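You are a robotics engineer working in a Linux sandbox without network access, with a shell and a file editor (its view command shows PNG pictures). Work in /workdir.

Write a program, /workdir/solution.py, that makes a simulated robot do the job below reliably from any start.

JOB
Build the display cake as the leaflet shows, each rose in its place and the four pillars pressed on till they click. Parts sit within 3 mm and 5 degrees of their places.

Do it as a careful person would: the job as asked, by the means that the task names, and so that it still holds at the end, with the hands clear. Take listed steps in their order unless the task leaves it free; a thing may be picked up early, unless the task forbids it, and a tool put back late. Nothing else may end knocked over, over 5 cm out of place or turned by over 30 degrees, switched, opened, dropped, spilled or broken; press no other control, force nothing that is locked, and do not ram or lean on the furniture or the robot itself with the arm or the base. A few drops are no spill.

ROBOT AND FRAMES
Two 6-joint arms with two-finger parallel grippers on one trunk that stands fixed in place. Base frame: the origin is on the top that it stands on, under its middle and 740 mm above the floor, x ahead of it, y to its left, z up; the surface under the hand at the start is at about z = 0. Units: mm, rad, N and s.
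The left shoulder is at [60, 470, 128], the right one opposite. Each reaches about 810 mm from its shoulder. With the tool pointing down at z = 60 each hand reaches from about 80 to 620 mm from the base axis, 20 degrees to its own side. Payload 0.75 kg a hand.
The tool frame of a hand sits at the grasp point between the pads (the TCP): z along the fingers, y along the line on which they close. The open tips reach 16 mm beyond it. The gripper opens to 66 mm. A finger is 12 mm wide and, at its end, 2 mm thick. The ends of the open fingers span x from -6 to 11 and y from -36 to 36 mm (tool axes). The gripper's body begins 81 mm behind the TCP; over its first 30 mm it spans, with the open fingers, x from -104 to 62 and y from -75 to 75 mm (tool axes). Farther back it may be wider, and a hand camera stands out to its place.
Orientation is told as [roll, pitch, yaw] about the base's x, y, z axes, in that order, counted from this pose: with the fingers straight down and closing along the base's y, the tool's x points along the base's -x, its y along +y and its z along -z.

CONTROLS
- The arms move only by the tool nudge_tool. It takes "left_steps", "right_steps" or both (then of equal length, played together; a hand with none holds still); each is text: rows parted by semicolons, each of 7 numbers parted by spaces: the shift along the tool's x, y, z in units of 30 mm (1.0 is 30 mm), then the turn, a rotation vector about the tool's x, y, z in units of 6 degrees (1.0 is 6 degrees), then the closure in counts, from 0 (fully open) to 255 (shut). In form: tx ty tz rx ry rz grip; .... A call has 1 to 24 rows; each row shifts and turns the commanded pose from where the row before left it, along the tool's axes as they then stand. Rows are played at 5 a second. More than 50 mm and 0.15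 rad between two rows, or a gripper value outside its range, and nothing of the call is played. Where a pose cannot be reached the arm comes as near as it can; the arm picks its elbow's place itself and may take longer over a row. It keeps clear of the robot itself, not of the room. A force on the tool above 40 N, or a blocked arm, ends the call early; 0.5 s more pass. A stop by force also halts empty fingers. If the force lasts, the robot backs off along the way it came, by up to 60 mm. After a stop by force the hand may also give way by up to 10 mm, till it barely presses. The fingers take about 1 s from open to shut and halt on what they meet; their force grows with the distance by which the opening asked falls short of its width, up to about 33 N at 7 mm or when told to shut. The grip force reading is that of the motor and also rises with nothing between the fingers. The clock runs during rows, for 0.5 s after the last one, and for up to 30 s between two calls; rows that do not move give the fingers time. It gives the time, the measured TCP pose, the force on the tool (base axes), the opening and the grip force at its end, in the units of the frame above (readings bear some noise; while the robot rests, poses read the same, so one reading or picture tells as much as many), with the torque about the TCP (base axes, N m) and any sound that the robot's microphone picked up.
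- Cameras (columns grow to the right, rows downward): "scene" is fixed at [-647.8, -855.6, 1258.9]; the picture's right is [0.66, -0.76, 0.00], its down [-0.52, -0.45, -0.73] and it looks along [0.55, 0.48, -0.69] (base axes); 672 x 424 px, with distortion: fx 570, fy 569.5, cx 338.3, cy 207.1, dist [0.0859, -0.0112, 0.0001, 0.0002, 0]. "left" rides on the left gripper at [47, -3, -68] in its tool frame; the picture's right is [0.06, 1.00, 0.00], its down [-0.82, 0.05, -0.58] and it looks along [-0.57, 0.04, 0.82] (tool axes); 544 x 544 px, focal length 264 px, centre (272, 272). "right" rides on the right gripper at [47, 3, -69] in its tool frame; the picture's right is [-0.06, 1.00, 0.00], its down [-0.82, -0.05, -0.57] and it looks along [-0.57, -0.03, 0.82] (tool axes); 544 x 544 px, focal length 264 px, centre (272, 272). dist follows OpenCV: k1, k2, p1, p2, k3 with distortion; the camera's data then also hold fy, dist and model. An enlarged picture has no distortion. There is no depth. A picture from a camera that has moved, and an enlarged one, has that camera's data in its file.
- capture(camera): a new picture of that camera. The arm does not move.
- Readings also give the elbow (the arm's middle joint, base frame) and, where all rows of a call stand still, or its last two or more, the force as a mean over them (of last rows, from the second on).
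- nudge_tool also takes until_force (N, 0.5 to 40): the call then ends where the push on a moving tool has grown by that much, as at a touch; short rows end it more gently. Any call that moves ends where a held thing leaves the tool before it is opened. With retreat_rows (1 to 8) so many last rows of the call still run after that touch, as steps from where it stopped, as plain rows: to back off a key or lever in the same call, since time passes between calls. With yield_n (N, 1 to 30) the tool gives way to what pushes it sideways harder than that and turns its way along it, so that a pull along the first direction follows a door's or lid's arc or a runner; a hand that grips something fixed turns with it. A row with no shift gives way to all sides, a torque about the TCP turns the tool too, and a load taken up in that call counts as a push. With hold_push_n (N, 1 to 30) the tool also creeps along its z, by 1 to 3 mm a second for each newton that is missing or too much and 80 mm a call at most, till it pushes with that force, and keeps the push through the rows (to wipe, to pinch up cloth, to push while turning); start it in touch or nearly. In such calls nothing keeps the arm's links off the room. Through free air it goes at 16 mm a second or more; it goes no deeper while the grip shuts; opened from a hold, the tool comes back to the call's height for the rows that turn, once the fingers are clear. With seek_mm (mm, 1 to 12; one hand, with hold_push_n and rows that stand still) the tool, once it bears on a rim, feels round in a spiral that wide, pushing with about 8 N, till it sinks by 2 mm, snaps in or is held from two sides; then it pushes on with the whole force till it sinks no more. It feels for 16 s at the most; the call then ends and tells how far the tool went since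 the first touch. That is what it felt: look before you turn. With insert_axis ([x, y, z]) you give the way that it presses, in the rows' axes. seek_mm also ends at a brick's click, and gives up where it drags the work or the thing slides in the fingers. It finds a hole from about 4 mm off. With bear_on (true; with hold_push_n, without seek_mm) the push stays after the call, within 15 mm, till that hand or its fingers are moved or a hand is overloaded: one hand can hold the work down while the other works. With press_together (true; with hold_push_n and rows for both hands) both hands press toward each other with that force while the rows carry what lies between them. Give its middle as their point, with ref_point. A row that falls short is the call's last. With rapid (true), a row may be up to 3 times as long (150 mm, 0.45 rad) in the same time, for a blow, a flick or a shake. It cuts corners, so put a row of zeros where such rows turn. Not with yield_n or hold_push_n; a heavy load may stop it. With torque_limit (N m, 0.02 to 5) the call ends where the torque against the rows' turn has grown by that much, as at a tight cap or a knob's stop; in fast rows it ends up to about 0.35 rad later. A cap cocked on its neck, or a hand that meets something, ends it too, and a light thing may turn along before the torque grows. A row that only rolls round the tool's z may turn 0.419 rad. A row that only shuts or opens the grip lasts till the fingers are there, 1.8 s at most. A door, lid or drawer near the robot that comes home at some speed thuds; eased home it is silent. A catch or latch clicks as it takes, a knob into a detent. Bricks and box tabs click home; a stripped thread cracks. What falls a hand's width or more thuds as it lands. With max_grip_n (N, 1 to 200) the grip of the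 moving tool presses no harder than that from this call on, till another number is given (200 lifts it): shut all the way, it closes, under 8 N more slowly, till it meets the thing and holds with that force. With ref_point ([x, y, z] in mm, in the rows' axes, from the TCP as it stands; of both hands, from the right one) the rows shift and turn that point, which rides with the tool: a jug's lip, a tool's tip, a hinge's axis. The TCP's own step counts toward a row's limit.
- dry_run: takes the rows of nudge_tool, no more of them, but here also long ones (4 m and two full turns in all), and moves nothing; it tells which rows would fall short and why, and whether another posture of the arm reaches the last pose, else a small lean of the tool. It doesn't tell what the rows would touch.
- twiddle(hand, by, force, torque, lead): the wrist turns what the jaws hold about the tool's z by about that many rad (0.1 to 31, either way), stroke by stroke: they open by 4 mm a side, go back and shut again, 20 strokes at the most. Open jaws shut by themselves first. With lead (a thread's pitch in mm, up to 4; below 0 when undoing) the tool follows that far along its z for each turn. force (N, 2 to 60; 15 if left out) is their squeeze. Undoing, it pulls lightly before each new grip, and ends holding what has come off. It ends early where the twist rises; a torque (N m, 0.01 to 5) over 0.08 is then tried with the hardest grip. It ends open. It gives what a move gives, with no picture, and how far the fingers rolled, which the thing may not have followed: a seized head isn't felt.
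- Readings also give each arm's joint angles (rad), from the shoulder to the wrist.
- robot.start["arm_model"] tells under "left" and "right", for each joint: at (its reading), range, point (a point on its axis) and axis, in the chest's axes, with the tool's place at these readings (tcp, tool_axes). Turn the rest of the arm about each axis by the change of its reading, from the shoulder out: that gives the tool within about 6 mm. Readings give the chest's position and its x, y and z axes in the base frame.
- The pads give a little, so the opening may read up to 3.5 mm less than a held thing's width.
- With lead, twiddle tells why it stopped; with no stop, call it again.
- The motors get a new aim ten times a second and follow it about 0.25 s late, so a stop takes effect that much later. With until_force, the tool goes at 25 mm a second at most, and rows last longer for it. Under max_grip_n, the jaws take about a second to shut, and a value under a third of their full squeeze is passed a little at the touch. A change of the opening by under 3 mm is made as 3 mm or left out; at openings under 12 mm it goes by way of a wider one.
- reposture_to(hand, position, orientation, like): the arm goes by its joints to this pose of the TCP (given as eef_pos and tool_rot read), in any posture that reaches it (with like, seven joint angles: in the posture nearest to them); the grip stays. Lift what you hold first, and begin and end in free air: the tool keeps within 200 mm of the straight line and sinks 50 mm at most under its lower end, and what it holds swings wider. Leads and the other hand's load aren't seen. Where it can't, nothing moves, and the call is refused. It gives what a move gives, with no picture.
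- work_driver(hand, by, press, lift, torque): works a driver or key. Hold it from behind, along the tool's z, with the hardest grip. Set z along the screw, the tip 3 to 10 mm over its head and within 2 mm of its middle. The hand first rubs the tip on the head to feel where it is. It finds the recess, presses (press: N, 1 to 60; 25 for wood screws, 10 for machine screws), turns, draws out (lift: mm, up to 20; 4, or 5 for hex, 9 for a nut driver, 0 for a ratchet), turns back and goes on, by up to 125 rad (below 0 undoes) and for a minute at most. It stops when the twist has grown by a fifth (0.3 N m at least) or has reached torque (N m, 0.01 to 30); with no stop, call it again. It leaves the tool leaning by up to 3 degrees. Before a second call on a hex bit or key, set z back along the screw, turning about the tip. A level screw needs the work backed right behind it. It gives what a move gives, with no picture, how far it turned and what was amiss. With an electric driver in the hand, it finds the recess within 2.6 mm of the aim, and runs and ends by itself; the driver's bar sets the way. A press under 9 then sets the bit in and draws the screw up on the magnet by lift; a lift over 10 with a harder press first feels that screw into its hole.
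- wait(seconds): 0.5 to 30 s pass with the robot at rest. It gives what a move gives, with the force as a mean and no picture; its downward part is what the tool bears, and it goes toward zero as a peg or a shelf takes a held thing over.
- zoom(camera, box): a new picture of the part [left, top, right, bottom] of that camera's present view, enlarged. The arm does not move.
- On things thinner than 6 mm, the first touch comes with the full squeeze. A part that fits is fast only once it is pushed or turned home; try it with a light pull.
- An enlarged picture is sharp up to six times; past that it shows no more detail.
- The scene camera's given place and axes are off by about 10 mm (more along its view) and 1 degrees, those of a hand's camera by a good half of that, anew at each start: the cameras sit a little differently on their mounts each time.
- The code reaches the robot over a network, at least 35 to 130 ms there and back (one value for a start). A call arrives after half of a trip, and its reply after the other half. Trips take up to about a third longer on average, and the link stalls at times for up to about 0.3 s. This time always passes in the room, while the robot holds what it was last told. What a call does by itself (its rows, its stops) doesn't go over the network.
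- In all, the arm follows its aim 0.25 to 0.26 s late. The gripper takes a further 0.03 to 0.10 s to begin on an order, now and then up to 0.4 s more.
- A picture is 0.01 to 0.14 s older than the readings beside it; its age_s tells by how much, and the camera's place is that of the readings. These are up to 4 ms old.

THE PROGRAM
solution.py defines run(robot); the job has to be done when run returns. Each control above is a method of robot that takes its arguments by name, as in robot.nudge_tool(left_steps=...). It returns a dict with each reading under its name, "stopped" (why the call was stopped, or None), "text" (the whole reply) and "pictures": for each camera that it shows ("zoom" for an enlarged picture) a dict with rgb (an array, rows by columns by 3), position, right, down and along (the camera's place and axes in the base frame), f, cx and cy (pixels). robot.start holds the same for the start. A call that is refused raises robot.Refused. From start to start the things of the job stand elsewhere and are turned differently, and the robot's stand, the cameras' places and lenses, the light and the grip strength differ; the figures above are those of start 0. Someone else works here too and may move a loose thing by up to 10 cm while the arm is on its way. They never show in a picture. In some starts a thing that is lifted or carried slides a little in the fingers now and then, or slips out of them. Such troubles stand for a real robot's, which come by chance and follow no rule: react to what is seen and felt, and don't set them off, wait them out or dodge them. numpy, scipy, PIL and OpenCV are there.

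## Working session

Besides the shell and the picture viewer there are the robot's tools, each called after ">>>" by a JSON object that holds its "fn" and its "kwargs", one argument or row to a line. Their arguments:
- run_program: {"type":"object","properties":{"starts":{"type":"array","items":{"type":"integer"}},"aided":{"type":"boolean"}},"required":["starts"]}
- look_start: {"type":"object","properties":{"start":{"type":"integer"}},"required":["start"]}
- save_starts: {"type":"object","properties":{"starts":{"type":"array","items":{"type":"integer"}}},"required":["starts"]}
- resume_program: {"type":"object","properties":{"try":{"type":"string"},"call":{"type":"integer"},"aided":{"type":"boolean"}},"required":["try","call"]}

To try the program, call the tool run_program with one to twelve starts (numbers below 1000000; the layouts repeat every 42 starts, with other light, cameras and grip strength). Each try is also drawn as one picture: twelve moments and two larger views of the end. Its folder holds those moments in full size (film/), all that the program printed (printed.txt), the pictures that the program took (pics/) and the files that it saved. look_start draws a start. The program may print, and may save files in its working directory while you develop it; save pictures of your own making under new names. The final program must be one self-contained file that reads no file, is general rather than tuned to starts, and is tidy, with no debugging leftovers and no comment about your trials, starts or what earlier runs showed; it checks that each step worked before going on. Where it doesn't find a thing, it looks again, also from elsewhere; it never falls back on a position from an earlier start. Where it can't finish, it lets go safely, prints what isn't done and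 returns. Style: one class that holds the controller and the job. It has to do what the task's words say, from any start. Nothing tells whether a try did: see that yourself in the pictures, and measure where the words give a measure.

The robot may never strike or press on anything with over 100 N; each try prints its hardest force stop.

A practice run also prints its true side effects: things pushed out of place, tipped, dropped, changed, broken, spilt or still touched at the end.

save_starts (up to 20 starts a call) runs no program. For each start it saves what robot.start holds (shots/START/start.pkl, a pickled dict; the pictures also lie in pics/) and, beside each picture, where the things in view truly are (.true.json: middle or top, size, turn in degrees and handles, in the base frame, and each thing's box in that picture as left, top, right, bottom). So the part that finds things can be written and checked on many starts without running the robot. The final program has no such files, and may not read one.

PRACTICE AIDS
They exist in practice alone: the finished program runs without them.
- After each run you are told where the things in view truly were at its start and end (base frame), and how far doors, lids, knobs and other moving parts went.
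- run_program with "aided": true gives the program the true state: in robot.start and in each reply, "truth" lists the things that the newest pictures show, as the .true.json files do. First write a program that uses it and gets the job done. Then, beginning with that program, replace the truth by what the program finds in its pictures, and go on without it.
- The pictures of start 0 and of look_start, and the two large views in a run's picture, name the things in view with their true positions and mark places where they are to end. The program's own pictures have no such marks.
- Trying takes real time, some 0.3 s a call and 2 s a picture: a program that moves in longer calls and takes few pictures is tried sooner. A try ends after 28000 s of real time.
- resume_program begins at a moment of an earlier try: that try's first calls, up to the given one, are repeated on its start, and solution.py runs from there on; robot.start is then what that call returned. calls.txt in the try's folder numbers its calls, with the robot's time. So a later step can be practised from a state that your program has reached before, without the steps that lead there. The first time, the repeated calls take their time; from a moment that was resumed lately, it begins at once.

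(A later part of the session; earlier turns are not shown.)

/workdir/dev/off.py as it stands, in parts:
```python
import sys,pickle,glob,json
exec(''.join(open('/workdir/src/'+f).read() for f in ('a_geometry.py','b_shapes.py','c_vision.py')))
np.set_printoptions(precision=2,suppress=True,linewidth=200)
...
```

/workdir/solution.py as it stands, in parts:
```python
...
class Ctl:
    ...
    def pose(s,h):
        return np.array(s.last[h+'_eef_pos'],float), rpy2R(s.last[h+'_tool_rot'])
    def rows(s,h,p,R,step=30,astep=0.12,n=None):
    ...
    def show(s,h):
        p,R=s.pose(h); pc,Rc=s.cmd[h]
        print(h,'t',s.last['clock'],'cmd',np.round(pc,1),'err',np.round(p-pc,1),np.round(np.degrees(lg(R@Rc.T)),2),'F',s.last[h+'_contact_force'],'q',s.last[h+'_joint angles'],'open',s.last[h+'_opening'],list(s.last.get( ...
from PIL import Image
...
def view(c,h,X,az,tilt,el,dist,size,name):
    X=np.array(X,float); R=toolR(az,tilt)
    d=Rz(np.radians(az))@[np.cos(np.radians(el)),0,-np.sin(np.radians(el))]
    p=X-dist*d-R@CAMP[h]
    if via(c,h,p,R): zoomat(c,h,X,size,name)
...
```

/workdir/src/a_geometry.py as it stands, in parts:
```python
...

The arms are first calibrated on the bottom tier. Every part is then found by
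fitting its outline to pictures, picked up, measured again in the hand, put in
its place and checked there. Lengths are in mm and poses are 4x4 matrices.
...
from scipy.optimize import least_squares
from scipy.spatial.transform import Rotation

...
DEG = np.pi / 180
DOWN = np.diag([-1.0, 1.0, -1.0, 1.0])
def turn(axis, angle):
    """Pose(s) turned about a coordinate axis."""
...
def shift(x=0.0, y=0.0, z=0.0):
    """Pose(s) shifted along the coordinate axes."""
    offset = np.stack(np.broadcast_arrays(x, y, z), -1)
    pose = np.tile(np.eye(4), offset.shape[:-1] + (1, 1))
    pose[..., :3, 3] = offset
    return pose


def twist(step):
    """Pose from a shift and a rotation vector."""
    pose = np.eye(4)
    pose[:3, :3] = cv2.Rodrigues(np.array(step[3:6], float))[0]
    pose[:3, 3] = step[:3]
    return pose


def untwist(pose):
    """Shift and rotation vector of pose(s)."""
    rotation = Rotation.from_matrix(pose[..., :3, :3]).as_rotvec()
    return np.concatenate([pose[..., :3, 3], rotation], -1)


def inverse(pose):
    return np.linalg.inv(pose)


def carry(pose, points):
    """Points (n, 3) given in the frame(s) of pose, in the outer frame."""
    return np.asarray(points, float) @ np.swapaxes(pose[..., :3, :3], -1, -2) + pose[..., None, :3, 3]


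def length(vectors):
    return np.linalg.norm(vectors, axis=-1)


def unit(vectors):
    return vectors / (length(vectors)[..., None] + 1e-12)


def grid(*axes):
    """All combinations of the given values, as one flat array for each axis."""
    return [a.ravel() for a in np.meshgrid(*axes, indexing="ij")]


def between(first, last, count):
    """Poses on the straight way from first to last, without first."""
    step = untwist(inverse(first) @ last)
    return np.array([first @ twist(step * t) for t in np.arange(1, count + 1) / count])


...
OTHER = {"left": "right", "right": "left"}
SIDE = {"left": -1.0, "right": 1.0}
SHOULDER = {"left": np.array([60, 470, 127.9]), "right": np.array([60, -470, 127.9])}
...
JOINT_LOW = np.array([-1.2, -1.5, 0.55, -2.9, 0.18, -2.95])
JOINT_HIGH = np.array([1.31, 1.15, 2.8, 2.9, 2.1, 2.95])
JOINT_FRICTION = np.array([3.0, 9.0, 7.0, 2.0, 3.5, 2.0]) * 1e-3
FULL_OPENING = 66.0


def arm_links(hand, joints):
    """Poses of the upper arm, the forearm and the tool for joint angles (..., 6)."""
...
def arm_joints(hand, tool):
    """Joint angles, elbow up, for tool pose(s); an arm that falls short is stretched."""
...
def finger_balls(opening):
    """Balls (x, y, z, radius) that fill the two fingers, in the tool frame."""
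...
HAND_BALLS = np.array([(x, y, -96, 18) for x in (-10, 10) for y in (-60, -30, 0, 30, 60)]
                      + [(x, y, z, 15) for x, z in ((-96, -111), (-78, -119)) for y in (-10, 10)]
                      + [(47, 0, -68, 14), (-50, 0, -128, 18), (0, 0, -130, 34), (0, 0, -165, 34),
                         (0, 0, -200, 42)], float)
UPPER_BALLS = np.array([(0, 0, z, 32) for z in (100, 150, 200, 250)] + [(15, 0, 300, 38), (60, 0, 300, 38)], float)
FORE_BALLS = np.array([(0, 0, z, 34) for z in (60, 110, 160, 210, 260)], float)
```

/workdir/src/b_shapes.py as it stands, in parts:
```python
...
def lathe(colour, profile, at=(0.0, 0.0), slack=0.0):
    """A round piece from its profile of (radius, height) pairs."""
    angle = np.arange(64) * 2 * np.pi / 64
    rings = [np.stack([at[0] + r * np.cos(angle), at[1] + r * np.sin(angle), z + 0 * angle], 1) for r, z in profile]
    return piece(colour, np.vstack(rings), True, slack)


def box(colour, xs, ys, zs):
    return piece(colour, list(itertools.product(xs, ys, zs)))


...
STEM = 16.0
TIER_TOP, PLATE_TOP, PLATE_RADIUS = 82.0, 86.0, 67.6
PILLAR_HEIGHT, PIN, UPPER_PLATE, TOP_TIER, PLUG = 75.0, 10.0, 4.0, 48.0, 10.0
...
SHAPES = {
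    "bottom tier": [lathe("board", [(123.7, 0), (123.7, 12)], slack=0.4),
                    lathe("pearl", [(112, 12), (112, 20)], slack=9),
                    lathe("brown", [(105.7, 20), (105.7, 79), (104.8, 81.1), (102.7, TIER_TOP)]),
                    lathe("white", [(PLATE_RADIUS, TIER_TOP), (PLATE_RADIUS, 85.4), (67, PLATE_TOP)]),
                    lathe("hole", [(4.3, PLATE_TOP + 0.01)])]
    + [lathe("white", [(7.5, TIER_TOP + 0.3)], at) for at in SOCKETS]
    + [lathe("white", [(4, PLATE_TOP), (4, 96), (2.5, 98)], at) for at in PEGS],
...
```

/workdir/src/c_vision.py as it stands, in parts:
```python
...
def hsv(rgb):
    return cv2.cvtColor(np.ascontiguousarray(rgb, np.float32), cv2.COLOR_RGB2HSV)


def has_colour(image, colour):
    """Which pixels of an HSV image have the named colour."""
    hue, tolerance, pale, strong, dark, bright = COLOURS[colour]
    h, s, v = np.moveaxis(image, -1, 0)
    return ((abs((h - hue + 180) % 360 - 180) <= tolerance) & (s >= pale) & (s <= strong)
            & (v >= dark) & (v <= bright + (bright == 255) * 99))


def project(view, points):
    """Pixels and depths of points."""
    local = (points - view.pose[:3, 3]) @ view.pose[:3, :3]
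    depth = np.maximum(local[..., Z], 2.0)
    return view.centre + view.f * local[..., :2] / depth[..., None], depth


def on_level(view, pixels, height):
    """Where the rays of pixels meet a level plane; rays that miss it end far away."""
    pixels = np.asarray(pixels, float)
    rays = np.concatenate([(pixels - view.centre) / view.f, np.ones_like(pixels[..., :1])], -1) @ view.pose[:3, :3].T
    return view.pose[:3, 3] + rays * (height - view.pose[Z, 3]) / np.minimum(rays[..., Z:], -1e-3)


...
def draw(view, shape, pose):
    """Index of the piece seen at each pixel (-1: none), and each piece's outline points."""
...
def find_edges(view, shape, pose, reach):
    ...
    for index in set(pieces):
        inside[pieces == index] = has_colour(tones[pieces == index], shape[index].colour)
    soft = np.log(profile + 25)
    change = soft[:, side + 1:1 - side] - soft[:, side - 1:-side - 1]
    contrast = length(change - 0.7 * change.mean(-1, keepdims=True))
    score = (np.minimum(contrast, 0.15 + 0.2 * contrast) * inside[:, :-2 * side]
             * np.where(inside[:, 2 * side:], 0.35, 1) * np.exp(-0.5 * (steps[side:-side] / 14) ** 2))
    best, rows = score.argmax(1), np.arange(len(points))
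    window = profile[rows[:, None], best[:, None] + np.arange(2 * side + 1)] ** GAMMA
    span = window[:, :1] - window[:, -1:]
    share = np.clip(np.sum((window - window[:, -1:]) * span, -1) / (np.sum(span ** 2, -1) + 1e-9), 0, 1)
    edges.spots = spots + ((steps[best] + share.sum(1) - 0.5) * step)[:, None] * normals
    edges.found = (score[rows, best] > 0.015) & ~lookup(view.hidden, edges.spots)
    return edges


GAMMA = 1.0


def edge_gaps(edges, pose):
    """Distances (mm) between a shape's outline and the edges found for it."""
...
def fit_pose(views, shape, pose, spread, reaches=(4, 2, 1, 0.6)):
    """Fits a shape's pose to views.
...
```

View /workdir/v/a.png

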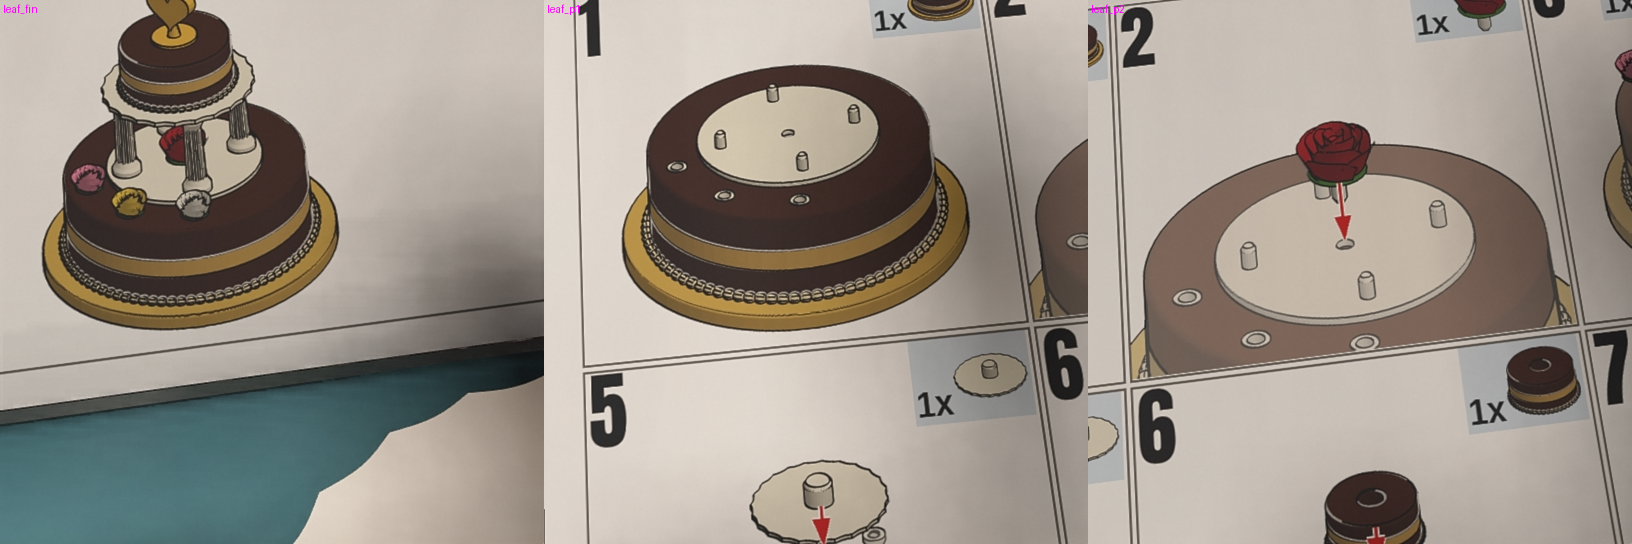

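```bash
cd /workdir/src; python - <<'E'
s=open('c_vision.py').read()
s=s.replace("** GAMMA","** 2.2").replace("GAMMA = 1.0\n\n\n","")
open('c_vision.py','w').write(s)
s=open('a_geometry.py').read()
s=s.replace("(100, 150, 200, 250)","(150, 200, 250)")
open('a_geometry.py','w').write(s)
s=open('b_shapes.py').read()
s=s.replace('''TIER_TOP, PLATE_TOP, PLATE_RADIUS = 82.0, 86.0, 67.6''','''TIER_TOP, PLATE_TOP, PLATE_RADIUS, SOCKET_RING = 83.5, 86.0, 68.0, 87.7''')
s=s.replace("86.8","SOCKET_RING")
s=s.replace('''[lathe("board", [(123.7, 0), (123.7, 12)], slack=0.4),''','''[lathe("board", [(125, 0), (125, 12.5)], slack=0.4),''')
s=s.replace('''[(105.7, 20), (105.7, 79), (104.8, 81.1), (102.7, TIER_TOP)]''','''[(106.1, 20), (106.1, 78), (105.4, 80.7), (103.4, 82.8), (100.6, TIER_TOP)]''')
s=s.replace("(67, PLATE_TOP)","(67.4, PLATE_TOP)").replace("(4.3, PLATE_TOP","(4.7, PLATE_TOP").replace("(7.5, TIER_TOP + 0.3)","(7.4, TIER_TOP + 0.4)")
s+='''TRUNK = [lathe("none", [(48, 0), (48, 800)])]
ARM_BASES = [lathe("none", [(radius, 0), (radius, height)], SHOULDER[hand][:2])
             for hand in HANDS for radius, height in ((105, 30), (72, 150))]


def depth_outside(solid, points):
    """Distance of points (in the shape's frame) from a piece's bounding box or cylinder."""
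    offset = abs(points - solid.middle)
    over = offset - solid.half
    if solid.is_round:
        over = np.stack([length(offset[..., :2]) - solid.half[X], over[..., Z]], -1)
    return length(np.maximum(over, 0)) + np.minimum(over.max(-1), 0)


def shape_balls(shape):
    """Small balls on a shape's corners, to check it for collisions while it is carried."""
    points = np.vstack([p.points[::4 if p.half[X] > 30 else 8 if p.is_round else 1] for p in shape])
    return np.c_[points, np.zeros(len(points))]


def thing(kind, pose, shape=None):
    return Record(kind=kind, pose=pose, shape=shape or SHAPES[kind], placed=False)

'''
open('b_shapes.py','w').write(s)
E
cat > e_motion.py <<'E'
# ---------------------------------------------------------------- controller


class CakeBuilder:
    """Drives the two arms and builds the cake."""

    def __init__(self, robot):
        self.robot = robot
        self.random = np.random.default_rng(0)
        self.errors = {hand: np.zeros(17) for hand in HANDS}
        self.joints, self.opening, self.force = {}, {}, {}
        self.note(robot.start)
        self.command = dict(self.joints)
        self.trim = {hand: np.zeros(6) for hand in HANDS}
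        self.closure = dict.fromkeys(HANDS, 0)
        self.held = dict.fromkeys(HANDS)
        self.mount = {hand: inverse(arm_links(hand, self.joints[hand])[2])
                      @ camera_pose(robot.start["pictures"][hand]) for hand in HANDS}
        self.balance = {hand: np.ones(3, np.float32) for hand in HANDS}
        self.table = np.array([(-100.0, -560.0), (600.0, 560.0)])
        self.things = [thing("trunk", np.eye(4), TRUNK), thing("arm bases", np.eye(4), ARM_BASES)]
        self.cake = None

    # --- the arms as read and as they truly stand

    def note(self, reply):
        for hand in HANDS:
            tool = shift(*reply[hand + "_eef_pos"])
            tool[:3, :3] = Rotation.from_euler("xyz", reply[hand + "_tool_rot"]).as_matrix()
            self.joints[hand] = arm_joints(hand, tool @ DOWN)
            self.opening[hand] = reply[hand + "_opening"]
            self.force[hand] = np.array(reply[hand + "_contact_force"], float)
        self.reply = reply

    def base_error(self, hand):
        shoulder = shift(*SHOULDER[hand])
        return shoulder @ twist(np.r_[self.errors[hand][6:11], 0]) @ inverse(shoulder)

    def links(self, hand, joints=None):
        """True poses of upper arm, forearm and tool at these joint readings."""
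        joints = self.joints[hand] if joints is None else joints
        base = self.base_error(hand)
        return [base @ link for link in arm_links(hand, joints + self.errors[hand][:6])]

    def tool(self, hand, joints=None):
        return self.links(hand, joints)[2]

    def eye(self, hand):
        """The camera's true pose in the tool frame."""
        return self.mount[hand] @ twist(self.errors[hand][11:])

    def joints_for(self, hand, tool):
        """Joint readings at which the tool truly has these pose(s)."""
        joints = arm_joints(hand, inverse(self.base_error(hand)) @ tool) - self.errors[hand][:6]
        joints[..., (3, 5)] = (joints[..., (3, 5)] + np.pi) % (2 * np.pi) - np.pi
        return joints

    # --- collisions

    def balls(self, hand, joints=None, opening=None, load=None):
        """Centres (..., n, 3) and radii of balls that fill an arm: load, fingers, hand, links."""
        upper, fore, tool = self.links(hand, joints)
        fingers = finger_balls(self.opening[hand] if opening is None else opening)
        groups = [(tool, fingers), (tool, HAND_BALLS), (fore, FORE_BALLS), (upper, UPPER_BALLS)]
        load = load or self.held[hand]
        if load:
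            groups.insert(0, (tool @ load.pose, shape_balls(load.shape)))
        return (np.concatenate([carry(pose, b[:, :3]) for pose, b in groups], -2),
                np.concatenate([b[:, 3] + 4 * (b[:, 3] > 12) for _, b in groups]))

    def thing_gaps(self, centres, radii, skip=()):
        """For each piece of each thing, how far each set of balls (n, balls, 3) is from it."""
        gaps = []
        for item in self.things:
            if any(item is other for other in skip):
                continue
            local = carry(inverse(item.pose), centres)
            low = np.min([p.middle - p.half for p in item.shape], 0) - FAR
            high = np.max([p.middle + p.half for p in item.shape], 0) + FAR
            rows, columns = np.nonzero(np.all((local > low - radii[:, None]) & (local < high + radii[:, None]), -1))
            for solid in item.shape if len(rows) else ():
                gap = np.full(len(centres), FAR)
                np.minimum.at(gap, rows, depth_outside(solid, local[rows, columns]) - radii[columns])
                gaps.append(gap)
        return gaps

    def gaps(self, hand, joints, opening=None, load=None, skip=(), other_arm=True):
        """Distances (obstacles, n) from the arm at joints (n, 6) to all that it must not touch."""
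        centres, radii = self.balls(hand, joints, opening, load)
        walls = np.minimum(self.table[1, :2] - centres[..., :2], centres[..., Y:Z] - self.table[0, Y]).min(-1)
        gaps = [(centres[..., Z] - radii).min(1), (walls - radii).min(1) - 5]
        gaps += self.thing_gaps(centres, radii, skip)
        links = len(FORE_BALLS) + len(UPPER_BALLS)
        own = length(centres[:, :-links - 3, None] - centres[:, None, -links:])
        gaps.append((own - radii[:-links - 3, None] - radii[-links:]).min((1, 2)) + 8)
        if other_arm:
            others, sizes = self.balls(OTHER[hand])
            apart = cdist(centres.reshape(-1, 3), others) - sizes
            gaps.append((apart.min(1).reshape(len(joints), -1) - radii).min(1) - 5)
        gaps = np.minimum(gaps, FAR)
        gaps[0, np.any((joints < JOINT_LOW) | (joints > JOINT_HIGH), 1)] = -1
        return gaps

    def strain(self, hand, tools, least=1.0, **options):
        """How awkward each tool pose is; infinite where it is out of reach or collides."""
        joints = self.joints_for(hand, tools).reshape(-1, 6)
        room = np.minimum(joints - JOINT_LOW, JOINT_HIGH - joints)
        cost, inside = np.full(len(joints), np.inf), room.min(1) > 0.015
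        if inside.any():
            gaps = self.gaps(hand, joints[inside], **options)
            awkward = (np.sum(np.maximum(1 - gaps / 16, 0) ** 2, 0) * 2
                       + np.sum(np.maximum(1 - room[inside] / 0.25, 0) ** 2, 1)
                       + 0.1 * joints[inside, 3] ** 2 + 0.03 * joints[inside, 5] ** 2)
            cost[inside] = np.where(gaps.min(0) >= least, awkward, np.inf)
        return cost.reshape(tools.shape[:-2])

    # --- motion

    def rows(self, hand, path):
        poses = arm_links(hand, np.vstack([self.command[hand], path]))[2]
        steps = untwist(inverse(poses[:-1]) @ poses[1:]) / np.repeat([30, 6 * DEG], 3)
        return {hand + "_steps": "; ".join(" ".join(f"{v:.5f}" for v in step) + f" {self.closure[hand]}"
                                           for step in steps)}

    def joint_line(self, hand, first, last, step):
        """Joint angles from first to last, with the tool moving about step (mm) between them."""
        probes = self.tool(hand, np.linspace(first, last, 9))
        moves = untwist(inverse(probes[:-1]) @ probes[1:])
        way = 8 * max(length(moves[:, :3]).max(), 260 * length(moves[:, 3:]).max())
        count = int(max(way, 220 * abs(last - first).max()) / step) + 1
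        return np.linspace(first, last, count + 1)[1:]

    def play(self, hand, path, **options):
        """Plays commanded joint angles; tells whether the arm got through them."""
        for start in range(0, len(path), 24):
            rows = path[start:start + 24]
            self.note(self.robot.nudge_tool(**self.rows(hand, rows), **options))
            self.command[hand] = rows[-1]
            if self.reply["stopped"] or "out of reach" in self.reply["text"]:
                self.command[hand], self.trim[hand] = self.joints[hand], np.zeros(6)
                return False
        return True

    def drive(self, hand, joints, step=30):
        """Moves the joints in a straight line to these readings."""
        return self.play(hand, self.joint_line(hand, self.command[hand], joints + self.trim[hand], step))

    def steer(self, hand, tool, step=12):
        """One short, straight move to a tool pose, allowing for the joints' friction."""
        now, goal = self.tool(hand), self.joints_for(hand, tool)
        count = int(length(untwist(inverse(now) @ tool) * (1, 1, 1, 200, 200, 200)) / step) + 1
        lead = self.trim[hand] + JOINT_FRICTION * np.tanh((goal - self.joints[hand]) / 0.002)
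        done = self.play(hand, self.joints_for(hand, between(now, tool, count)) + lead)
        if done:
            self.trim[hand] = self.trim[hand] + 0.7 * np.clip(goal - self.joints[hand], -0.02, 0.02)
        return done

    def settle(self, hand, tool, within=0.6):
        """Steers to a tool pose until the tool is within that many mm of it."""
        for _ in range(10):
            if length(untwist(inverse(self.tool(hand)) @ tool) * (1, 1, 1, 30, 30, 30)) < within:
                break
            if not self.steer(hand, tool):
                return False
        return True

    def route(self, hand, goal):
        """Joint angles of the corners of a free way to the goal, or None."""
        start = self.joints[hand]
        ends = np.array([start, goal])
        tools = self.tool(hand, ends)
        spare = self.gaps(hand, ends).min(0) - 1
        raised = self.joints_for(hand, shift(z=[[30], [70], [130], [200]]) @ tools).reshape(-1, 6)
        raised = np.clip(raised, JOINT_LOW + 0.02, JOINT_HIGH - 0.02)
        for count in (0, 40, 200):
            scattered = start + (goal - start) * self.random.random((count, 1))
            scattered += self.random.normal((0, -0.3, 0, 0, 0, 0), (0.4, 0.35, 0.4, 0.4, 0.4, 0.4), (count, 6))
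            nodes = np.vstack([raised, scattered])
            nodes = np.vstack([ends, nodes[self.gaps(hand, nodes).min(0) > 12]])
            costs = cdist(nodes * JOINT_WEIGHT, nodes * JOINT_WEIGHT) + 0.15
            free = set()
            for _ in range(60):
                before, chain = dijkstra(costs, indices=0, return_predecessors=True)[1], [1]
                while chain[0] > 0:
                    chain.insert(0, before[chain[0]])
                if chain[0] < 0:
                    break
                for a, b in set(zip(chain, chain[1:])) - free:
                    line = self.joint_line(hand, nodes[a], nodes[b], 12)
                    away = cdist(self.tool(hand, line)[:, :3, 3], tools[:, :3, 3])
                    if np.any(self.gaps(hand, line).min(0) < np.minimum((spare + 0.2 * away).min(1), 22)):
                        costs[a, b] = costs[b, a] = 0
                        break
                    free.add((a, b))
                else:
                    return nodes[chain[1:]]
        return None

    def travel(self, hand, tool):
        """Takes the tool to a pose by a free way; tells whether it got there."""
        corners = self.route(hand, self.joints_for(hand, tool))
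        if corners is None:
            return False
        return all(self.drive(hand, joints, 20 if self.held[hand] else 32) for joints in corners)

    def grip(self, hand, opening, force=200):
        self.closure[hand] = int(np.clip(255 * (1 - opening / FULL_OPENING), 0, 255))
        self.play(hand, np.array([self.command[hand]] * 2), max_grip_n=force)

    def rest(self, seconds=1.5):
        self.note(self.robot.wait(seconds=seconds))

    def park(self, hand):
        """Draws a hand back over its own side of the table, well above everything."""
        swing, reach, height = grid([20, 0, 35], [260, 220, 300], [330, 380])
        swing = SIDE[hand] * swing * DEG
        tools = shift(*SHOULDER[hand][:2], height) @ turn(Z, swing) @ shift(x=reach) @ DOWN
        order = np.argsort(self.strain(hand, tools, 15))
        return any(self.travel(hand, tool) for tool in tools[order[:3]])

    # --- pictures

    def camera(self, hand):
        """What the hand's camera would see now, as a view without a picture."""
        picture = self.robot.start["pictures"][hand]
        return Record(pose=self.tool(hand) @ self.eye(hand), f=picture["f"], size=len(picture["rgb"]),
                      centre=np.array([picture["cx"], picture["cy"]]))

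    def look(self, hand, point=None, width=None):
        """A view from a hand's camera: all of it, or enlarged to width (mm) round a point."""
        camera = self.camera(hand)
        if point is None:
            picture = self.robot.capture(camera=hand)["pictures"][hand]
        else:
            pixel, depth = project(camera, point)
            half = int(np.clip(width / 2 * camera.f / depth, 46, camera.size / 2))
            u, v = (int(p) for p in np.clip(pixel, half, camera.size - half))
            picture = self.robot.zoom(camera=hand, box=[u - half, v - half, u + half, v + half])["pictures"]["zoom"]
        joints = arm_joints(hand, camera_pose(picture) @ inverse(self.mount[hand]))
        return Record(hand=hand, joints=joints, pose=self.tool(hand, joints) @ self.eye(hand), f=picture["f"],
                      centre=np.array([picture["cx"], picture["cy"]]), rgb=picture["rgb"] * self.balance[hand],
                      hidden=np.zeros(picture["rgb"].shape[:2], bool))

    def mask(self, view, point=None, skip=()):
        """Marks what the arms and the known things hide of a point, or else all that they cover."""
        hidden = np.zeros(view.rgb.shape[:2], np.uint8)
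        eye = view.pose[:3, 3]
        for hand in HANDS:
            centres, radii = self.balls(hand)
            pixels, depths = project(view, centres)
            seen = (depths > 1.2 * radii + 4) & (radii > 0) & (abs(pixels).max(1) < 2e4)
            if point is not None:
                seen &= length(centres - eye) - radii < length(point - eye) + 5
            sizes = (radii + 0.5) * view.f * length(centres - eye) / depths ** 2
            for pixel, size in zip(pixels[seen], sizes[seen]):
                cv2.circle(hidden, tuple(int(p) for p in pixel), int(size), 1, -1)
        for item in self.things:
            if any(item is other for other in skip):
                continue
            shape = item.shape
            if point is not None:
                way = carry(inverse(item.pose), [point, point + unit(eye - point)])
                shape = [p for p in shape if np.diff(depth_outside(p, way))[0] < 0]
            hidden[draw(view, shape, item.pose)[0] >= 0] = 1
        view.hidden = cv2.dilate(hidden, np.ones((5, 5), np.uint8)) > 0
        return view

    def aims(self, hand, point, distance, elevation, azimuth, roll, pitch):
        """Tool poses from which the camera sees a point (angles in degrees)."""
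        return (shift(*point) @ turn(Z, azimuth * DEG) @ turn(Y, (elevation - 90) * DEG) @ shift(z=distance) @ DOWN
                @ turn(Z, (90 + roll) * DEG) @ turn(X, pitch * DEG) @ inverse(self.eye(hand)))

    # --- calibration

    def calibrate(self, hand, sightings):
        """Looks at the cake from many postures and learns the arm's errors from that."""
        low, high = (190, 30, -180, -70, -8), (380, 88, 180, 70, 14)
        drawn = self.random.uniform(low, high, (1500, 5)).T
        tools = self.aims(hand, self.cake.pose[:3, 3] + (0, 0, 70), *drawn)
        tools = tools[self.strain(hand, tools, 25) < 1.2]
        postures, chosen = self.joints_for(hand, tools), [self.joints[hand]]
        for _ in range(CALIBRATION_VIEWS):
            chosen.append(postures[cdist(postures * POSTURE_WEIGHT, np.array(chosen) * POSTURE_WEIGHT).min(1).argmax()])
        tools = list(self.tool(hand, np.array(chosen[1:])))
        while tools:
            away = length((self.joints_for(hand, np.array(tools)) - self.joints[hand]) * JOINT_WEIGHT)
            if self.travel(hand, tools.pop(away.argmin())):
                self.rest(0.6)
                known = sum(s.hand == hand for s in sightings) > 2
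                self.sight_cake(self.look(hand, self.cake.pose[:3, 3] + (0, 0, 60), 280 if known else 350), sightings)
        return sum(s.hand == hand for s in sightings) >= 5

    def sight_cake(self, view, sightings):
        """Measures the cake in a view and brings arms and cake into line with all such views."""
        pose = spot_cake(self.mask(view, skip=self.things), self.cake and self.cake.pose)
        if pose is None:
            return
        pose, quality = fit_pose([view], SHAPES["bottom tier"], pose, (30, 30, 30, 0.1, 0.1, 0.1), (9, 6, 4, 2, 1, 1))
        if quality < 0.6:
            return
        if not any(s.hand == view.hand for s in sightings):
            self.balance[view.hand] = white_balance(view, pose)
        if not self.cake:
            self.cake = thing("bottom tier", standing(pose))
        sightings.append(Record(hand=view.hand, joints=view.joints, cake=inverse(view.pose) @ pose))
        start, top = self.cake.pose, shift(z=PLATE_TOP)

        def residuals(x):
            self.errors = dict(zip(HANDS, x[:34].reshape(2, 17) * ERROR_SPREAD))
            self.cake.pose = start @ shift(x[34], x[35]) @ turn(Z, x[36] / 100)
            gaps = [x[:34]]
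            for hand in {s.hand for s in sightings}:
                joints, cakes = map(np.array, zip(*[(s.joints, s.cake) for s in sightings if s.hand == hand]))
                off = untwist(inverse(self.cake.pose @ top) @ self.tool(hand, joints) @ self.eye(hand) @ cakes @ top)
                off = (off / (0.25, 0.25, 0.3, 0.002, 0.002, 0.0015)).ravel()
                gaps.append(off / (1 + off ** 2 / 9) ** 0.25)
            return np.concatenate(gaps)

        guess = np.r_[np.ravel([self.errors[hand] / ERROR_SPREAD for hand in HANDS]), 0, 0, 0]
        residuals(least_squares(residuals, guess, max_nfev=12).x)

E
cat > d_finding.py <<'E'
def camera_pose(picture):
    pose = shift(*picture["position"])
    axes = np.stack([picture["right"], picture["down"], picture["along"]], 1)
    pose[:3, :3] = Rotation.from_matrix(axes).as_matrix()
    return pose


def standing(pose):
    """The pose set level on the table, with its place and heading kept."""
    return shift(*pose[:2, 3]) @ turn(Z, np.arctan2(pose[1, 0], pose[0, 0]))


def blobs(mask, least):
    """The connected patches of a mask with at least that many pixels, largest first."""
    labels = ndimage.label(mask)[0]
    sizes = np.bincount(labels.ravel())
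    return [labels == i for i in np.argsort(-sizes) if i and sizes[i] >= least]


def pixels_of(mask):
    return np.argwhere(mask)[:, ::-1] + 0.5


def spot_cake(view, last_pose):
    """A first guess of the cake's pose, from its white plate and sockets on brown icing."""
    tones = hsv(cv2.GaussianBlur(view.rgb, (0, 0), 1))
    brown, patches = has_colour(tones, "brown"), []
    for patch in blobs(has_colour(tones, "white") & ~view.hidden, 12)[:25]:
        patch = ndimage.binary_fill_holes(patch)
        away = cv2.distanceTransform((~patch).astype(np.uint8), cv2.DIST_L2, 3)
        rim = (away > 1.5) & (away < 4.5) & ~view.hidden
        if rim.any() and brown[rim].mean() > 0.55:
            patches.append((patch, rim & brown & (away < 2.5)))
    if not patches or patches[0][0].sum() < 1500:
        return None
    rim = on_level(view, pixels_of(patches[0][1]), PLATE_TOP)[:, :2]
    *middle, radius = least_squares(lambda c: length(rim - c[:2]) - c[2], [*rim.mean(0), PLATE_RADIUS],
                                    loss="cauchy", f_scale=2).x
    scale = (PLATE_RADIUS + 1) / radius
    sockets = [(on_level(view, pixels_of(p).mean(0), TIER_TOP)[:2] - middle) * scale for p, _ in patches[1:]]
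    sockets = [s for s in sockets if abs(length(s) - SOCKET_RING) < 9]
    if len(sockets) == 3:
        heading = np.arctan2(*-np.mean(sockets, 0)[::-1])
    elif last_pose is not None:
        heading = np.arctan2(last_pose[1, 0], last_pose[0, 0])
    else:
        return None
    eye = view.pose[:3, 3]
    return shift(*(eye + (np.r_[middle, PLATE_TOP] - eye) * scale)) @ shift(z=-PLATE_TOP) @ turn(Z, heading)


def white_balance(view, cake_pose):
    """Gains that make the cake's white plate neutral."""
    colours = view.rgb[(draw(view, SHAPES["bottom tier"], cake_pose)[0] == 3) & ~view.hidden]
    colours = colours[colours.max(1) <= max(243, np.percentile(colours.max(1), 3))]
    white = np.median(colours / colours.mean(1, keepdims=True), 0)
    return (1 / white).astype(np.float32)


E
cat > f_job.py <<'E'
    # --- getting to know the table

    def prepare(self):
        """Finds the cake and calibrates both arms on it, keeping high above the unknown table."""
        unknown = [thing("unknown", np.eye(4), [box("none", (-100, 700), (-700, 700), (0, 125))]),
                   thing("unknown", shift(x=395) @ turn(Y, 27 * DEG), [box("none", (0, 200), (-700, 700), (0, 310))])]
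        self.things += unknown
        sightings = []
        for hand in HANDS:
            self.grip(hand, FULL_OPENING)
            self.park(hand)
        for hand in HANDS:
            for x, y in ((310, 0), (240, 80), (380, -80), (240, -80), (380, 80)):
                tools = self.aims(hand, (x, y, 60), *grid([330, 380], [55, 70], SIDE[hand] * np.r_[30:80:15], [0], [5]))
                if self.travel(hand, tools[self.strain(hand, tools, 25).argmin()]):
                    self.sight_cake(self.look(hand), sightings)
                if any(s.hand == hand for s in sightings):
                    break
            if not (self.cake and self.calibrate(hand, sightings) and self.park(hand)):
                return False
        self.things = self.things[:-len(unknown)] + [self.cake]
        return True

E
python - <<'E'
s=open('a_geometry.py').read()
s=s.replace("from scipy.spatial.transform","from scipy.sparse.csgraph import dijkstra\nfrom scipy.spatial.distance import cdist\nfrom scipy.spatial.transform")
s=s.replace("FULL_OPENING = 66.0\n",'''JOINT_WEIGHT = np.array([1.0, 1.0, 0.8, 0.3, 0.4, 0.2])
POSTURE_WEIGHT = np.array([2.0, 1.5, 1.0, 0.8, 1.0, 0.6])
# How large an arm's errors may be: six joint offsets, shift and tilt of its
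# base, shift and turn of its camera.
ERROR_SPREAD = np.array([0.05] * 6 + [3.0] * 3 + [0.007] * 2 + [4.0] * 3 + [0.01] * 3)
CALIBRATION_VIEWS = 10
FULL_OPENING = 66.0
FAR = 30.0
''')
open('a_geometry.py','w').write(s)
E
cat > /workdir/dev/hooks.py <<'E'

# ======================= development hooks
import pickle, time, traceback, os
np.set_printoptions(precision=2,suppress=True,linewidth=200)
class Dev(CakeBuilder):
    def __init__(s,robot):
        s.lf=open('log.txt','w'); s.nv=0; s.truth={}; s.t0=time.time(); s.ncall=0
        super().__init__(robot); os.makedirs('views',exist_ok=True)
    def log(s,*a):
        print('[%d %.0f v%d]'%(s.ncall,s.reply['clock'],s.nv),*a,file=s.lf); s.lf.flush()
    def note(s,reply):
        super().note(reply); s.ncall+=1
        if reply.get('stopped') or 'out of reach' in reply['text'] or 'sound' in reply['text'] or 'click' in reply['text']:
            s.log('NOTE',reply.get('stopped'),[l for l in reply['text'].split('\n') if not l.startswith(('left_','right_','chest','clock')) and 'joints allow' not in l])
    def look(s,hand,point=None,width=None):
        v=super().look(hand,point,width); s.ncall+=1; v.id=s.nv; s.nv+=1
        d=dict(vars(v)); d['rgb']=np.round(v.rgb/s.balance[hand]).astype(np.uint8); d['balance']=s.balance[hand]; d.pop('hidden'); d['state']=s.state()
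        pickle.dump(d,open('views/%03d.pkl'%v.id,'wb')); return v
    def state(s): return {k:v for k,v in vars(s).items() if k not in('robot','lf','reply')}
    def save(s,name): pickle.dump((s.state(),s.robot.start),open(name+'.pkl','wb')); s.log('SAVED',name)
    def sight_cake(s,view,sightings):
        n=len(sightings); super().sight_cake(view,sightings); s.sightings=sightings
        if len(sightings)==n: s.log('cake not seen',view.hand)
        else: sightings[-1].id=view.id
    def travel(s,hand,tool):
        t=time.process_time(); ok=super().travel(hand,tool)
        if not ok: s.log('travel failed',hand,tool[:3,3])
        elif length(s.tool(hand)[:3,3]-tool[:3,3])>12: s.log('travel off',hand,s.tool(hand)[:3,3]-tool[:3,3])
        return ok
    def report_cal(s):
        top=shift(z=PLATE_TOP)
        for h in HANDS:
            r=np.array([untwist(inverse(s.cake.pose@top)@s.tool(h,x.joints)@s.eye(h)@x.cake@top) for x in s.sightings if x.hand==h])
            e=s.errors[h]; s.log(h,len(r),'rms',np.sqrt((r**2).mean(0))*[1,1,1,1e3,1e3,1e3],'off',e[:6]/DEG,'base',e[6:9],e[9:11]/DEG,'cam',e[11:14],e[14:]/DEG,'wb',s.balance[h])
        s.log('cake',untwist(s.cake.pose)*[1,1,1,57.3,57.3,57.3])
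def run(robot):
    c=Dev(robot)
    try: experiment(c)
    except Exception: c.log(traceback.format_exc()); print(traceback.format_exc()[-600:])
    c.log('real time',time.time()-c.t0,'cpu',time.process_time())
E
cat > /workdir/dev/mk.sh <<'E'
#!/bin/bash
cd /workdir; cat src/[a-h]_*.py dev/hooks.py dev/$1.py > solution.py; python -m py_compile solution.py
E
chmod +x /workdir/dev/mk.sh; cat > /workdir/dev/x1.py <<'E'
def experiment(c):
    c.log(c.prepare()); c.report_cal(); c.save('cal')
    c.things.append(thing("unknown", np.eye(4), [box("none", (-100, 700), (-700, 700), (0, 100))]))
    K=c.cake.pose
    for h in HANDS:
        for x,y,b in ((0,0,45),(-70,50,35),(35,-35,50)):
            az=np.arctan2(*(K[:2,3]-SHOULDER[h][:2])[::-1])
            T=K@shift(x,y,170)@turn(Z,az)@turn(Y,-b*DEG)@DOWN
            c.travel(h,T); E=[length(c.tool(h)[:3,3]-T[:3,3])]
            for i in range(7): c.steer(h,T); E.append(length(c.tool(h)[:3,3]-T[:3,3]))
            c.log(h,'settle',np.array(E),'trim',c.trim[h]*1e3); E=[]
            for i in range(7):
                T=shift(z=-3)@T; c.steer(h,T); E.append(c.tool(h)[:3,3]-T[:3,3])
            E=np.array(E); c.log('  down lat',length(E[:,:2]),'z',E[:,2])
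        c.park(h)
E
/workdir/dev/mk.sh x1
cat > /workdir/dev/fake.py <<'E'
# quick offline smoke test with a fake robot (no pictures of substance)
import pickle,sys,numpy as np,os
os.chdir('/tmp'); src=open('/workdir/solution.py').read(); exec(src)
st=pickle.load(open('/workdir/shots/0/start.pkl','rb'))
class R:
    start=st; Refused=Exception
    def __init__(s): s.T={h:shift(*st[h+'_eef_pos'])@twist(np.r_[0,0,0,Rotation.from_euler('xyz',st[h+'_tool_rot']).as_rotvec()])@DOWN for h in HANDS}; s.M={h:inverse(s.T[h])@camera_pose(st['pictures'][h]) for h in HANDS}
    def rep(s):
        r=dict(st)
        for h in HANDS: r[h+'_eef_pos']=s.T[h][:3,3]; r[h+'_tool_rot']=Rotation.from_matrix((s.T[h]@DOWN)[:3,:3]).as_euler('xyz')
        return r
    def nudge_tool(s,**k):
        for h in HANDS:
            for row in k.get(h+'_steps','').split(';'):
                if row: v=np.array(row.split(),float)[:6]*np.repeat([30,6*DEG],3); assert length(v[:3])<50 and length(v[3:])<.15,v; s.T[h]=s.T[h]@twist(v)
        return s.rep()
    def wait(s,**k): return s.rep()
    def pic(s,h,z=1,o=(0,0)):
        C=s.T[h]@s.M[h]; v=Record(pose=C,f=264.4*z,centre=(np.array([272.,272])-o)*z,rgb=np.zeros((544,544,3)))
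        L=draw(v,SHAPES['bottom tier'],shift(330,20)@turn(Z,.05))[0]; col={'board':(150,120,40),'pearl':(200,190,170),'brown':(90,55,45),'white':(210,205,200),'hole':(20,20,20)}
        rgb=cv2.GaussianBlur(np.array([col[p.colour] for p in SHAPES['bottom tier']]+[(70,120,125)],np.uint8)[L],(0,0),.7)
        return dict(rgb=rgb,position=C[:3,3],right=C[:3,0],down=C[:3,1],along=C[:3,2],f=v.f,cx=v.centre[0],cy=v.centre[1])
    def capture(s,camera): return {'pictures':{camera:s.pic(camera)}}
    def zoom(s,camera,box): return {'pictures':{'zoom':s.pic(camera,544/(box[2]-box[0]),box[:2])}}
run(R()); print(open('log.txt').read()[-2500:])
E
python /workdir/dev/fake.py | cut -c1-220
```

```text
[76 0 v22] True
[76 0 v22] left 11 rms [0.11 0.15 0.34 0.45 0.42 0.5 ] off [-0.01 -0.07  0.02  0.01 -0.    0.01] base [-0.   -0.2  -0.05] [0.07 0.02] cam [-0.05  0.16  0.59] [0.01 0.   0.  ] wb [0.98 1.   1.02]
[76 0 v22] right 11 rms [0.12 0.27 0.34 0.62 0.3  0.33] off [-0.02 -0.12  0.04  0.01 -0.01  0.  ] base [ 0.    0.2  -0.01] [-0.09  0.04] cam [-0.01  0.1   0.63] [0.01 0.   0.  ] wb [0.98 1.   1.02]
[76 0 v22] cake [330.04  19.96   0.     0.     0.     2.86]
[76 0 v22] SAVED cal
[84 0 v22] left settle [0.   0.01 0.02 0.08 0.31 1.07 2.42 3.97] trim [-0.03 -5.05  3.69  0.02  0.08 -0.02]
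[91 0 v22]   down lat [2.74 3.32 3.16 3.21 3.3  3.49 3.78] z [ 3.34 -2.63  2.82 -2.8   2.79 -2.83  2.8 ]
[99 0 v22] left settle [1.49 1.16 4.59 3.64 4.19 4.07 4.22 4.18] trim [ 1.6   4.85 -3.78  0.86  1.9  -0.86]
[106 0 v22]   down lat [4.22 3.95 3.98 3.96 3.94 3.93 3.92] z [-1.92  2.08 -2.06  2.05 -2.08  2.05 -2.09]
[114 0 v22] left settle [1.84 1.35 5.48 4.35 5.19 5.03 5.18 5.14] trim [-1.6  -4.85  3.76  0.88  1.9  -0.87]
[121 0 v22]   down lat [3.84 3.99 3.95 3.94 3.96 3.93 3.95] z [ 3.44 -3.22  3.29 -3.31  3.29 -3.34  3.31]
[130 0 v22] right settle [0.   0.   0.01 0.05 0.19 0.68 1.82 3.47] trim [-0.07 -5.38  3.83 -0.01  0.1   0.01]
[137 0 v22]   down lat [2.65 3.17 3.06 3.23 3.51 3.76 3.84] z [ 3.89 -3.02  3.26 -3.23  3.22 -3.26  3.22]
[145 0 v22] right settle [1.77 1.4  5.65 4.45 5.18 5.02 5.15 5.08] trim [ 1.6   4.85 -3.77 -0.87  1.9   0.88]
[152 0 v22]   down lat [3.84 3.6  3.67 3.66 3.65 3.66 3.64] z [-3.49  3.63 -3.61  3.6  -3.61  3.59 -3.6 ]
[160 0 v22] right settle [1.69 1.29 5.27 4.16 4.83 4.69 4.8  4.77] trim [-1.59 -4.85  3.77  0.85  1.9  -0.86]
[167 0 v22]   down lat [3.72 3.94 3.86 3.86 3.85 3.83 3.83] z [ 3.22 -2.95  3.05 -3.06  3.04 -3.09  3.06]
[168 0 v22] real time 5.852179765701294 cpu 6.380408871
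```

>>> {"fn": "run_program", "kwargs": {
  "starts": [0,5,13]
}}

```text
start 0: the program ran to its end; ended at 227 s after 166 calls; force stops 0; side effects: none; picture: runs/012_start0/film.png
truly, at the start (base frame, mm): bottom tier middle [300.0, 0.0, 49.0], turned -90.0 degrees; red paste rose middle [493.0, 217.0, 18.0], turned -178.0 degrees; pink paste rose middle [93.0, 335.0, 18.0], turned 123.0 degrees; yellow paste rose middle [392.0, 319.0, 18.0], turned 120.0 degrees; white paste rose middle [113.0, 167.0, 18.0], turned 11.0 degrees; upper plate middle [375.0, -215.0, 17.0], turned -90.0 degrees; top tier middle [381.0, 208.0, 24.0], turned -85.0 degrees; heart topper middle [441.0, 396.0, 31.0], turned -65.0 degrees; cake pillar middle [118.0, -69.0, 11.0], turned 83.0 degrees; cake pillar middle [356.0, -330.0, 11.0], turned -90.0 degrees; cake pillar middle [240.0, -383.0, 11.0], turned 177.0 degrees; cake pillar middle [166.0, -287.0, 11.0], turned 112.0 degrees; flower block middle [270.0, 275.0, 12.0], turned -90.0 degrees; display cake leaflet middle [558.0, -250.0, 133.0], turned -91.0 degrees
truly, at the end (base frame, mm): bottom tier middle [300.0, 0.0, 49.0], turned -90.0 degrees; red paste rose middle [493.0, 217.0, 18.0], turned -178.0 degrees; pink paste rose middle [93.0, 335.0, 18.0], turned 123.0 degrees; yellow paste rose middle [392.0, 319.0, 18.0], turned 120.0 degrees; white paste rose middle [113.0, 167.0, 18.0], turned 11.0 degrees; upper plate middle [375.0, -215.0, 17.0], turned -90.0 degrees; top tier middle [381.0, 208.0, 24.0], turned -85.0 degrees; heart topper middle [441.0, 396.0, 31.0], turned -65.0 degrees; cake pillar middle [118.0, -69.0, 11.0], turned 83.0 degrees; cake pillar middle [356.0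, -330.0, 11.0], turned -90.0 degrees; cake pillar middle [240.0, -383.0, 11.0], turned 177.0 degrees; cake pillar middle [166.0, -287.0, 11.0], turned 112.0 degrees; flower block middle [270.0, 275.0, 12.0], turned -90.0 degrees; display cake leaflet middle [558.0, -250.0, 133.0], turned -91.0 degrees

start 5: the program ran to its end; ended at 241 s after 168 calls; force stops 0; side effects: none; picture: runs/012_start5/film.png
truly, at the start (base frame, mm): bottom tier middle [336.0, -66.0, 49.0], turned -91.0 degrees; red paste rose middle [477.0, 339.0, 18.0], turned -153.0 degrees; pink paste rose middle [128.0, -7.0, 18.0], turned -84.0 degrees; yellow paste rose middle [445.0, 439.0, 18.0], turned -154.0 degrees; white paste rose middle [420.0, 283.0, 18.0], turned -92.0 degrees; upper plate middle [431.0, -310.0, 17.0], turned -75.0 degrees; top tier middle [469.0, 178.0, 24.0], turned 114.0 degrees; heart topper middle [125.0, 269.0, 31.0], turned -73.0 degrees; cake pillar middle [288.0, -255.0, 11.0], turned 54.0 degrees; cake pillar middle [385.0, -468.0, 11.0], turned -26.0 degrees; cake pillar middle [216.0, -333.0, 11.0], turned 92.0 degrees; cake pillar middle [279.0, -506.0, 11.0], turned 153.0 degrees; flower block middle [320.0, 225.0, 12.0], turned -90.0 degrees; display cake leaflet middle [627.0, -302.0, 133.0], turned -90.0 degrees
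truly, at the end (base frame, mm): bottom tier middle [336.0, -66.0, 49.0], turned -91.0 degrees; red paste rose middle [477.0, 339.0, 18.0], turned -153.0 degrees; pink paste rose middle [128.0, -7.0, 18.0], turned -84.0 degrees; yellow paste rose middle [445.0, 439.0, 18.0], turned -154.0 degrees; white paste rose middle [420.0, 283.0, 18.0], turned -92.0 degrees; upper plate middle [431.0, -310.0, 17.0], turned -75.0 degrees; top tier middle [469.0, 178.0, 24.0], turned 114.0 degrees; heart topper middle [125.0, 269.0, 31.0], turned -73.0 degrees; cake pillar middle [288.0, -255.0, 11.0], turned 54.0 degrees; cake pillar middle [385.0, -468.0, 11.0], turned -26.0 degrees; cake pillar middle [216.0, -333.0, 11.0], turned 92.0 degrees; cake pillar middle [279.0, -506.0, 11.0], turned 153.0 degrees; flower block middle [320.0, 225.0, 12.0], turned -90.0 degrees; display cake leaflet middle [627.0, -302.0, 133.0], turned -90.0 degrees

start 13: the program ran to its end; ended at 241 s after 168 calls; force stops 0; side effects: none; picture: runs/012_start13/film.png
truly, at the start (base frame, mm): bottom tier middle [314.0, -62.0, 49.0], turned -85.0 degrees; red paste rose middle [472.0, 266.0, 18.0], turned 84.0 degrees; pink paste rose middle [209.0, 141.0, 18.0], turned 0.0 degrees; yellow paste rose middle [138.0, 298.0, 18.0], turned 103.0 degrees; white paste rose middle [190.0, 228.0, 18.0], turned 97.0 degrees; upper plate middle [401.0, -471.0, 17.0], turned -148.0 degrees; top tier middle [566.0, 129.0, 24.0], turned 20.0 degrees; heart topper middle [520.0, 283.0, 31.0], turned -105.0 degrees; cake pillar middle [120.0, -339.0, 11.0], turned 148.0 degrees; cake pillar middle [284.0, -295.0, 11.0], turned -83.0 degrees; cake pillar middle [468.0,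 -339.0, 11.0], turned 166.0 degrees; cake pillar middle [229.0, -437.0, 11.0], turned 28.0 degrees; flower block middle [320.0, 225.0, 12.0], turned -90.0 degrees; display cake leaflet middle [631.0, -290.0, 133.0], turned -90.0 degrees
truly, at the end (base frame, mm): bottom tier middle [314.0, -62.0, 49.0], turned -85.0 degrees; red paste rose middle [472.0, 266.0, 18.0], turned 84.0 degrees; pink paste rose middle [209.0, 141.0, 18.0], turned 0.0 degrees; yellow paste rose middle [138.0, 298.0, 18.0], turned 103.0 degrees; white paste rose middle [190.0, 228.0, 18.0], turned 97.0 degrees; upper plate middle [401.0, -471.0, 17.0], turned -148.0 degrees; top tier middle [566.0, 129.0, 24.0], turned 20.0 degrees; cake pillar middle [120.0, -339.0, 11.0], turned 148.0 degrees; cake pillar middle [284.0, -295.0, 11.0], turned -83.0 degrees; cake pillar middle [468.0, -339.0, 11.0], turned 166.0 degrees; cake pillar middle [229.0, -437.0, 11.0], turned 28.0 degrees; flower block middle [320.0, 225.0, 12.0], turned -90.0 degrees; display cake leaflet middle [631.0, -290.0, 133.0], turned -90.0 degrees
```

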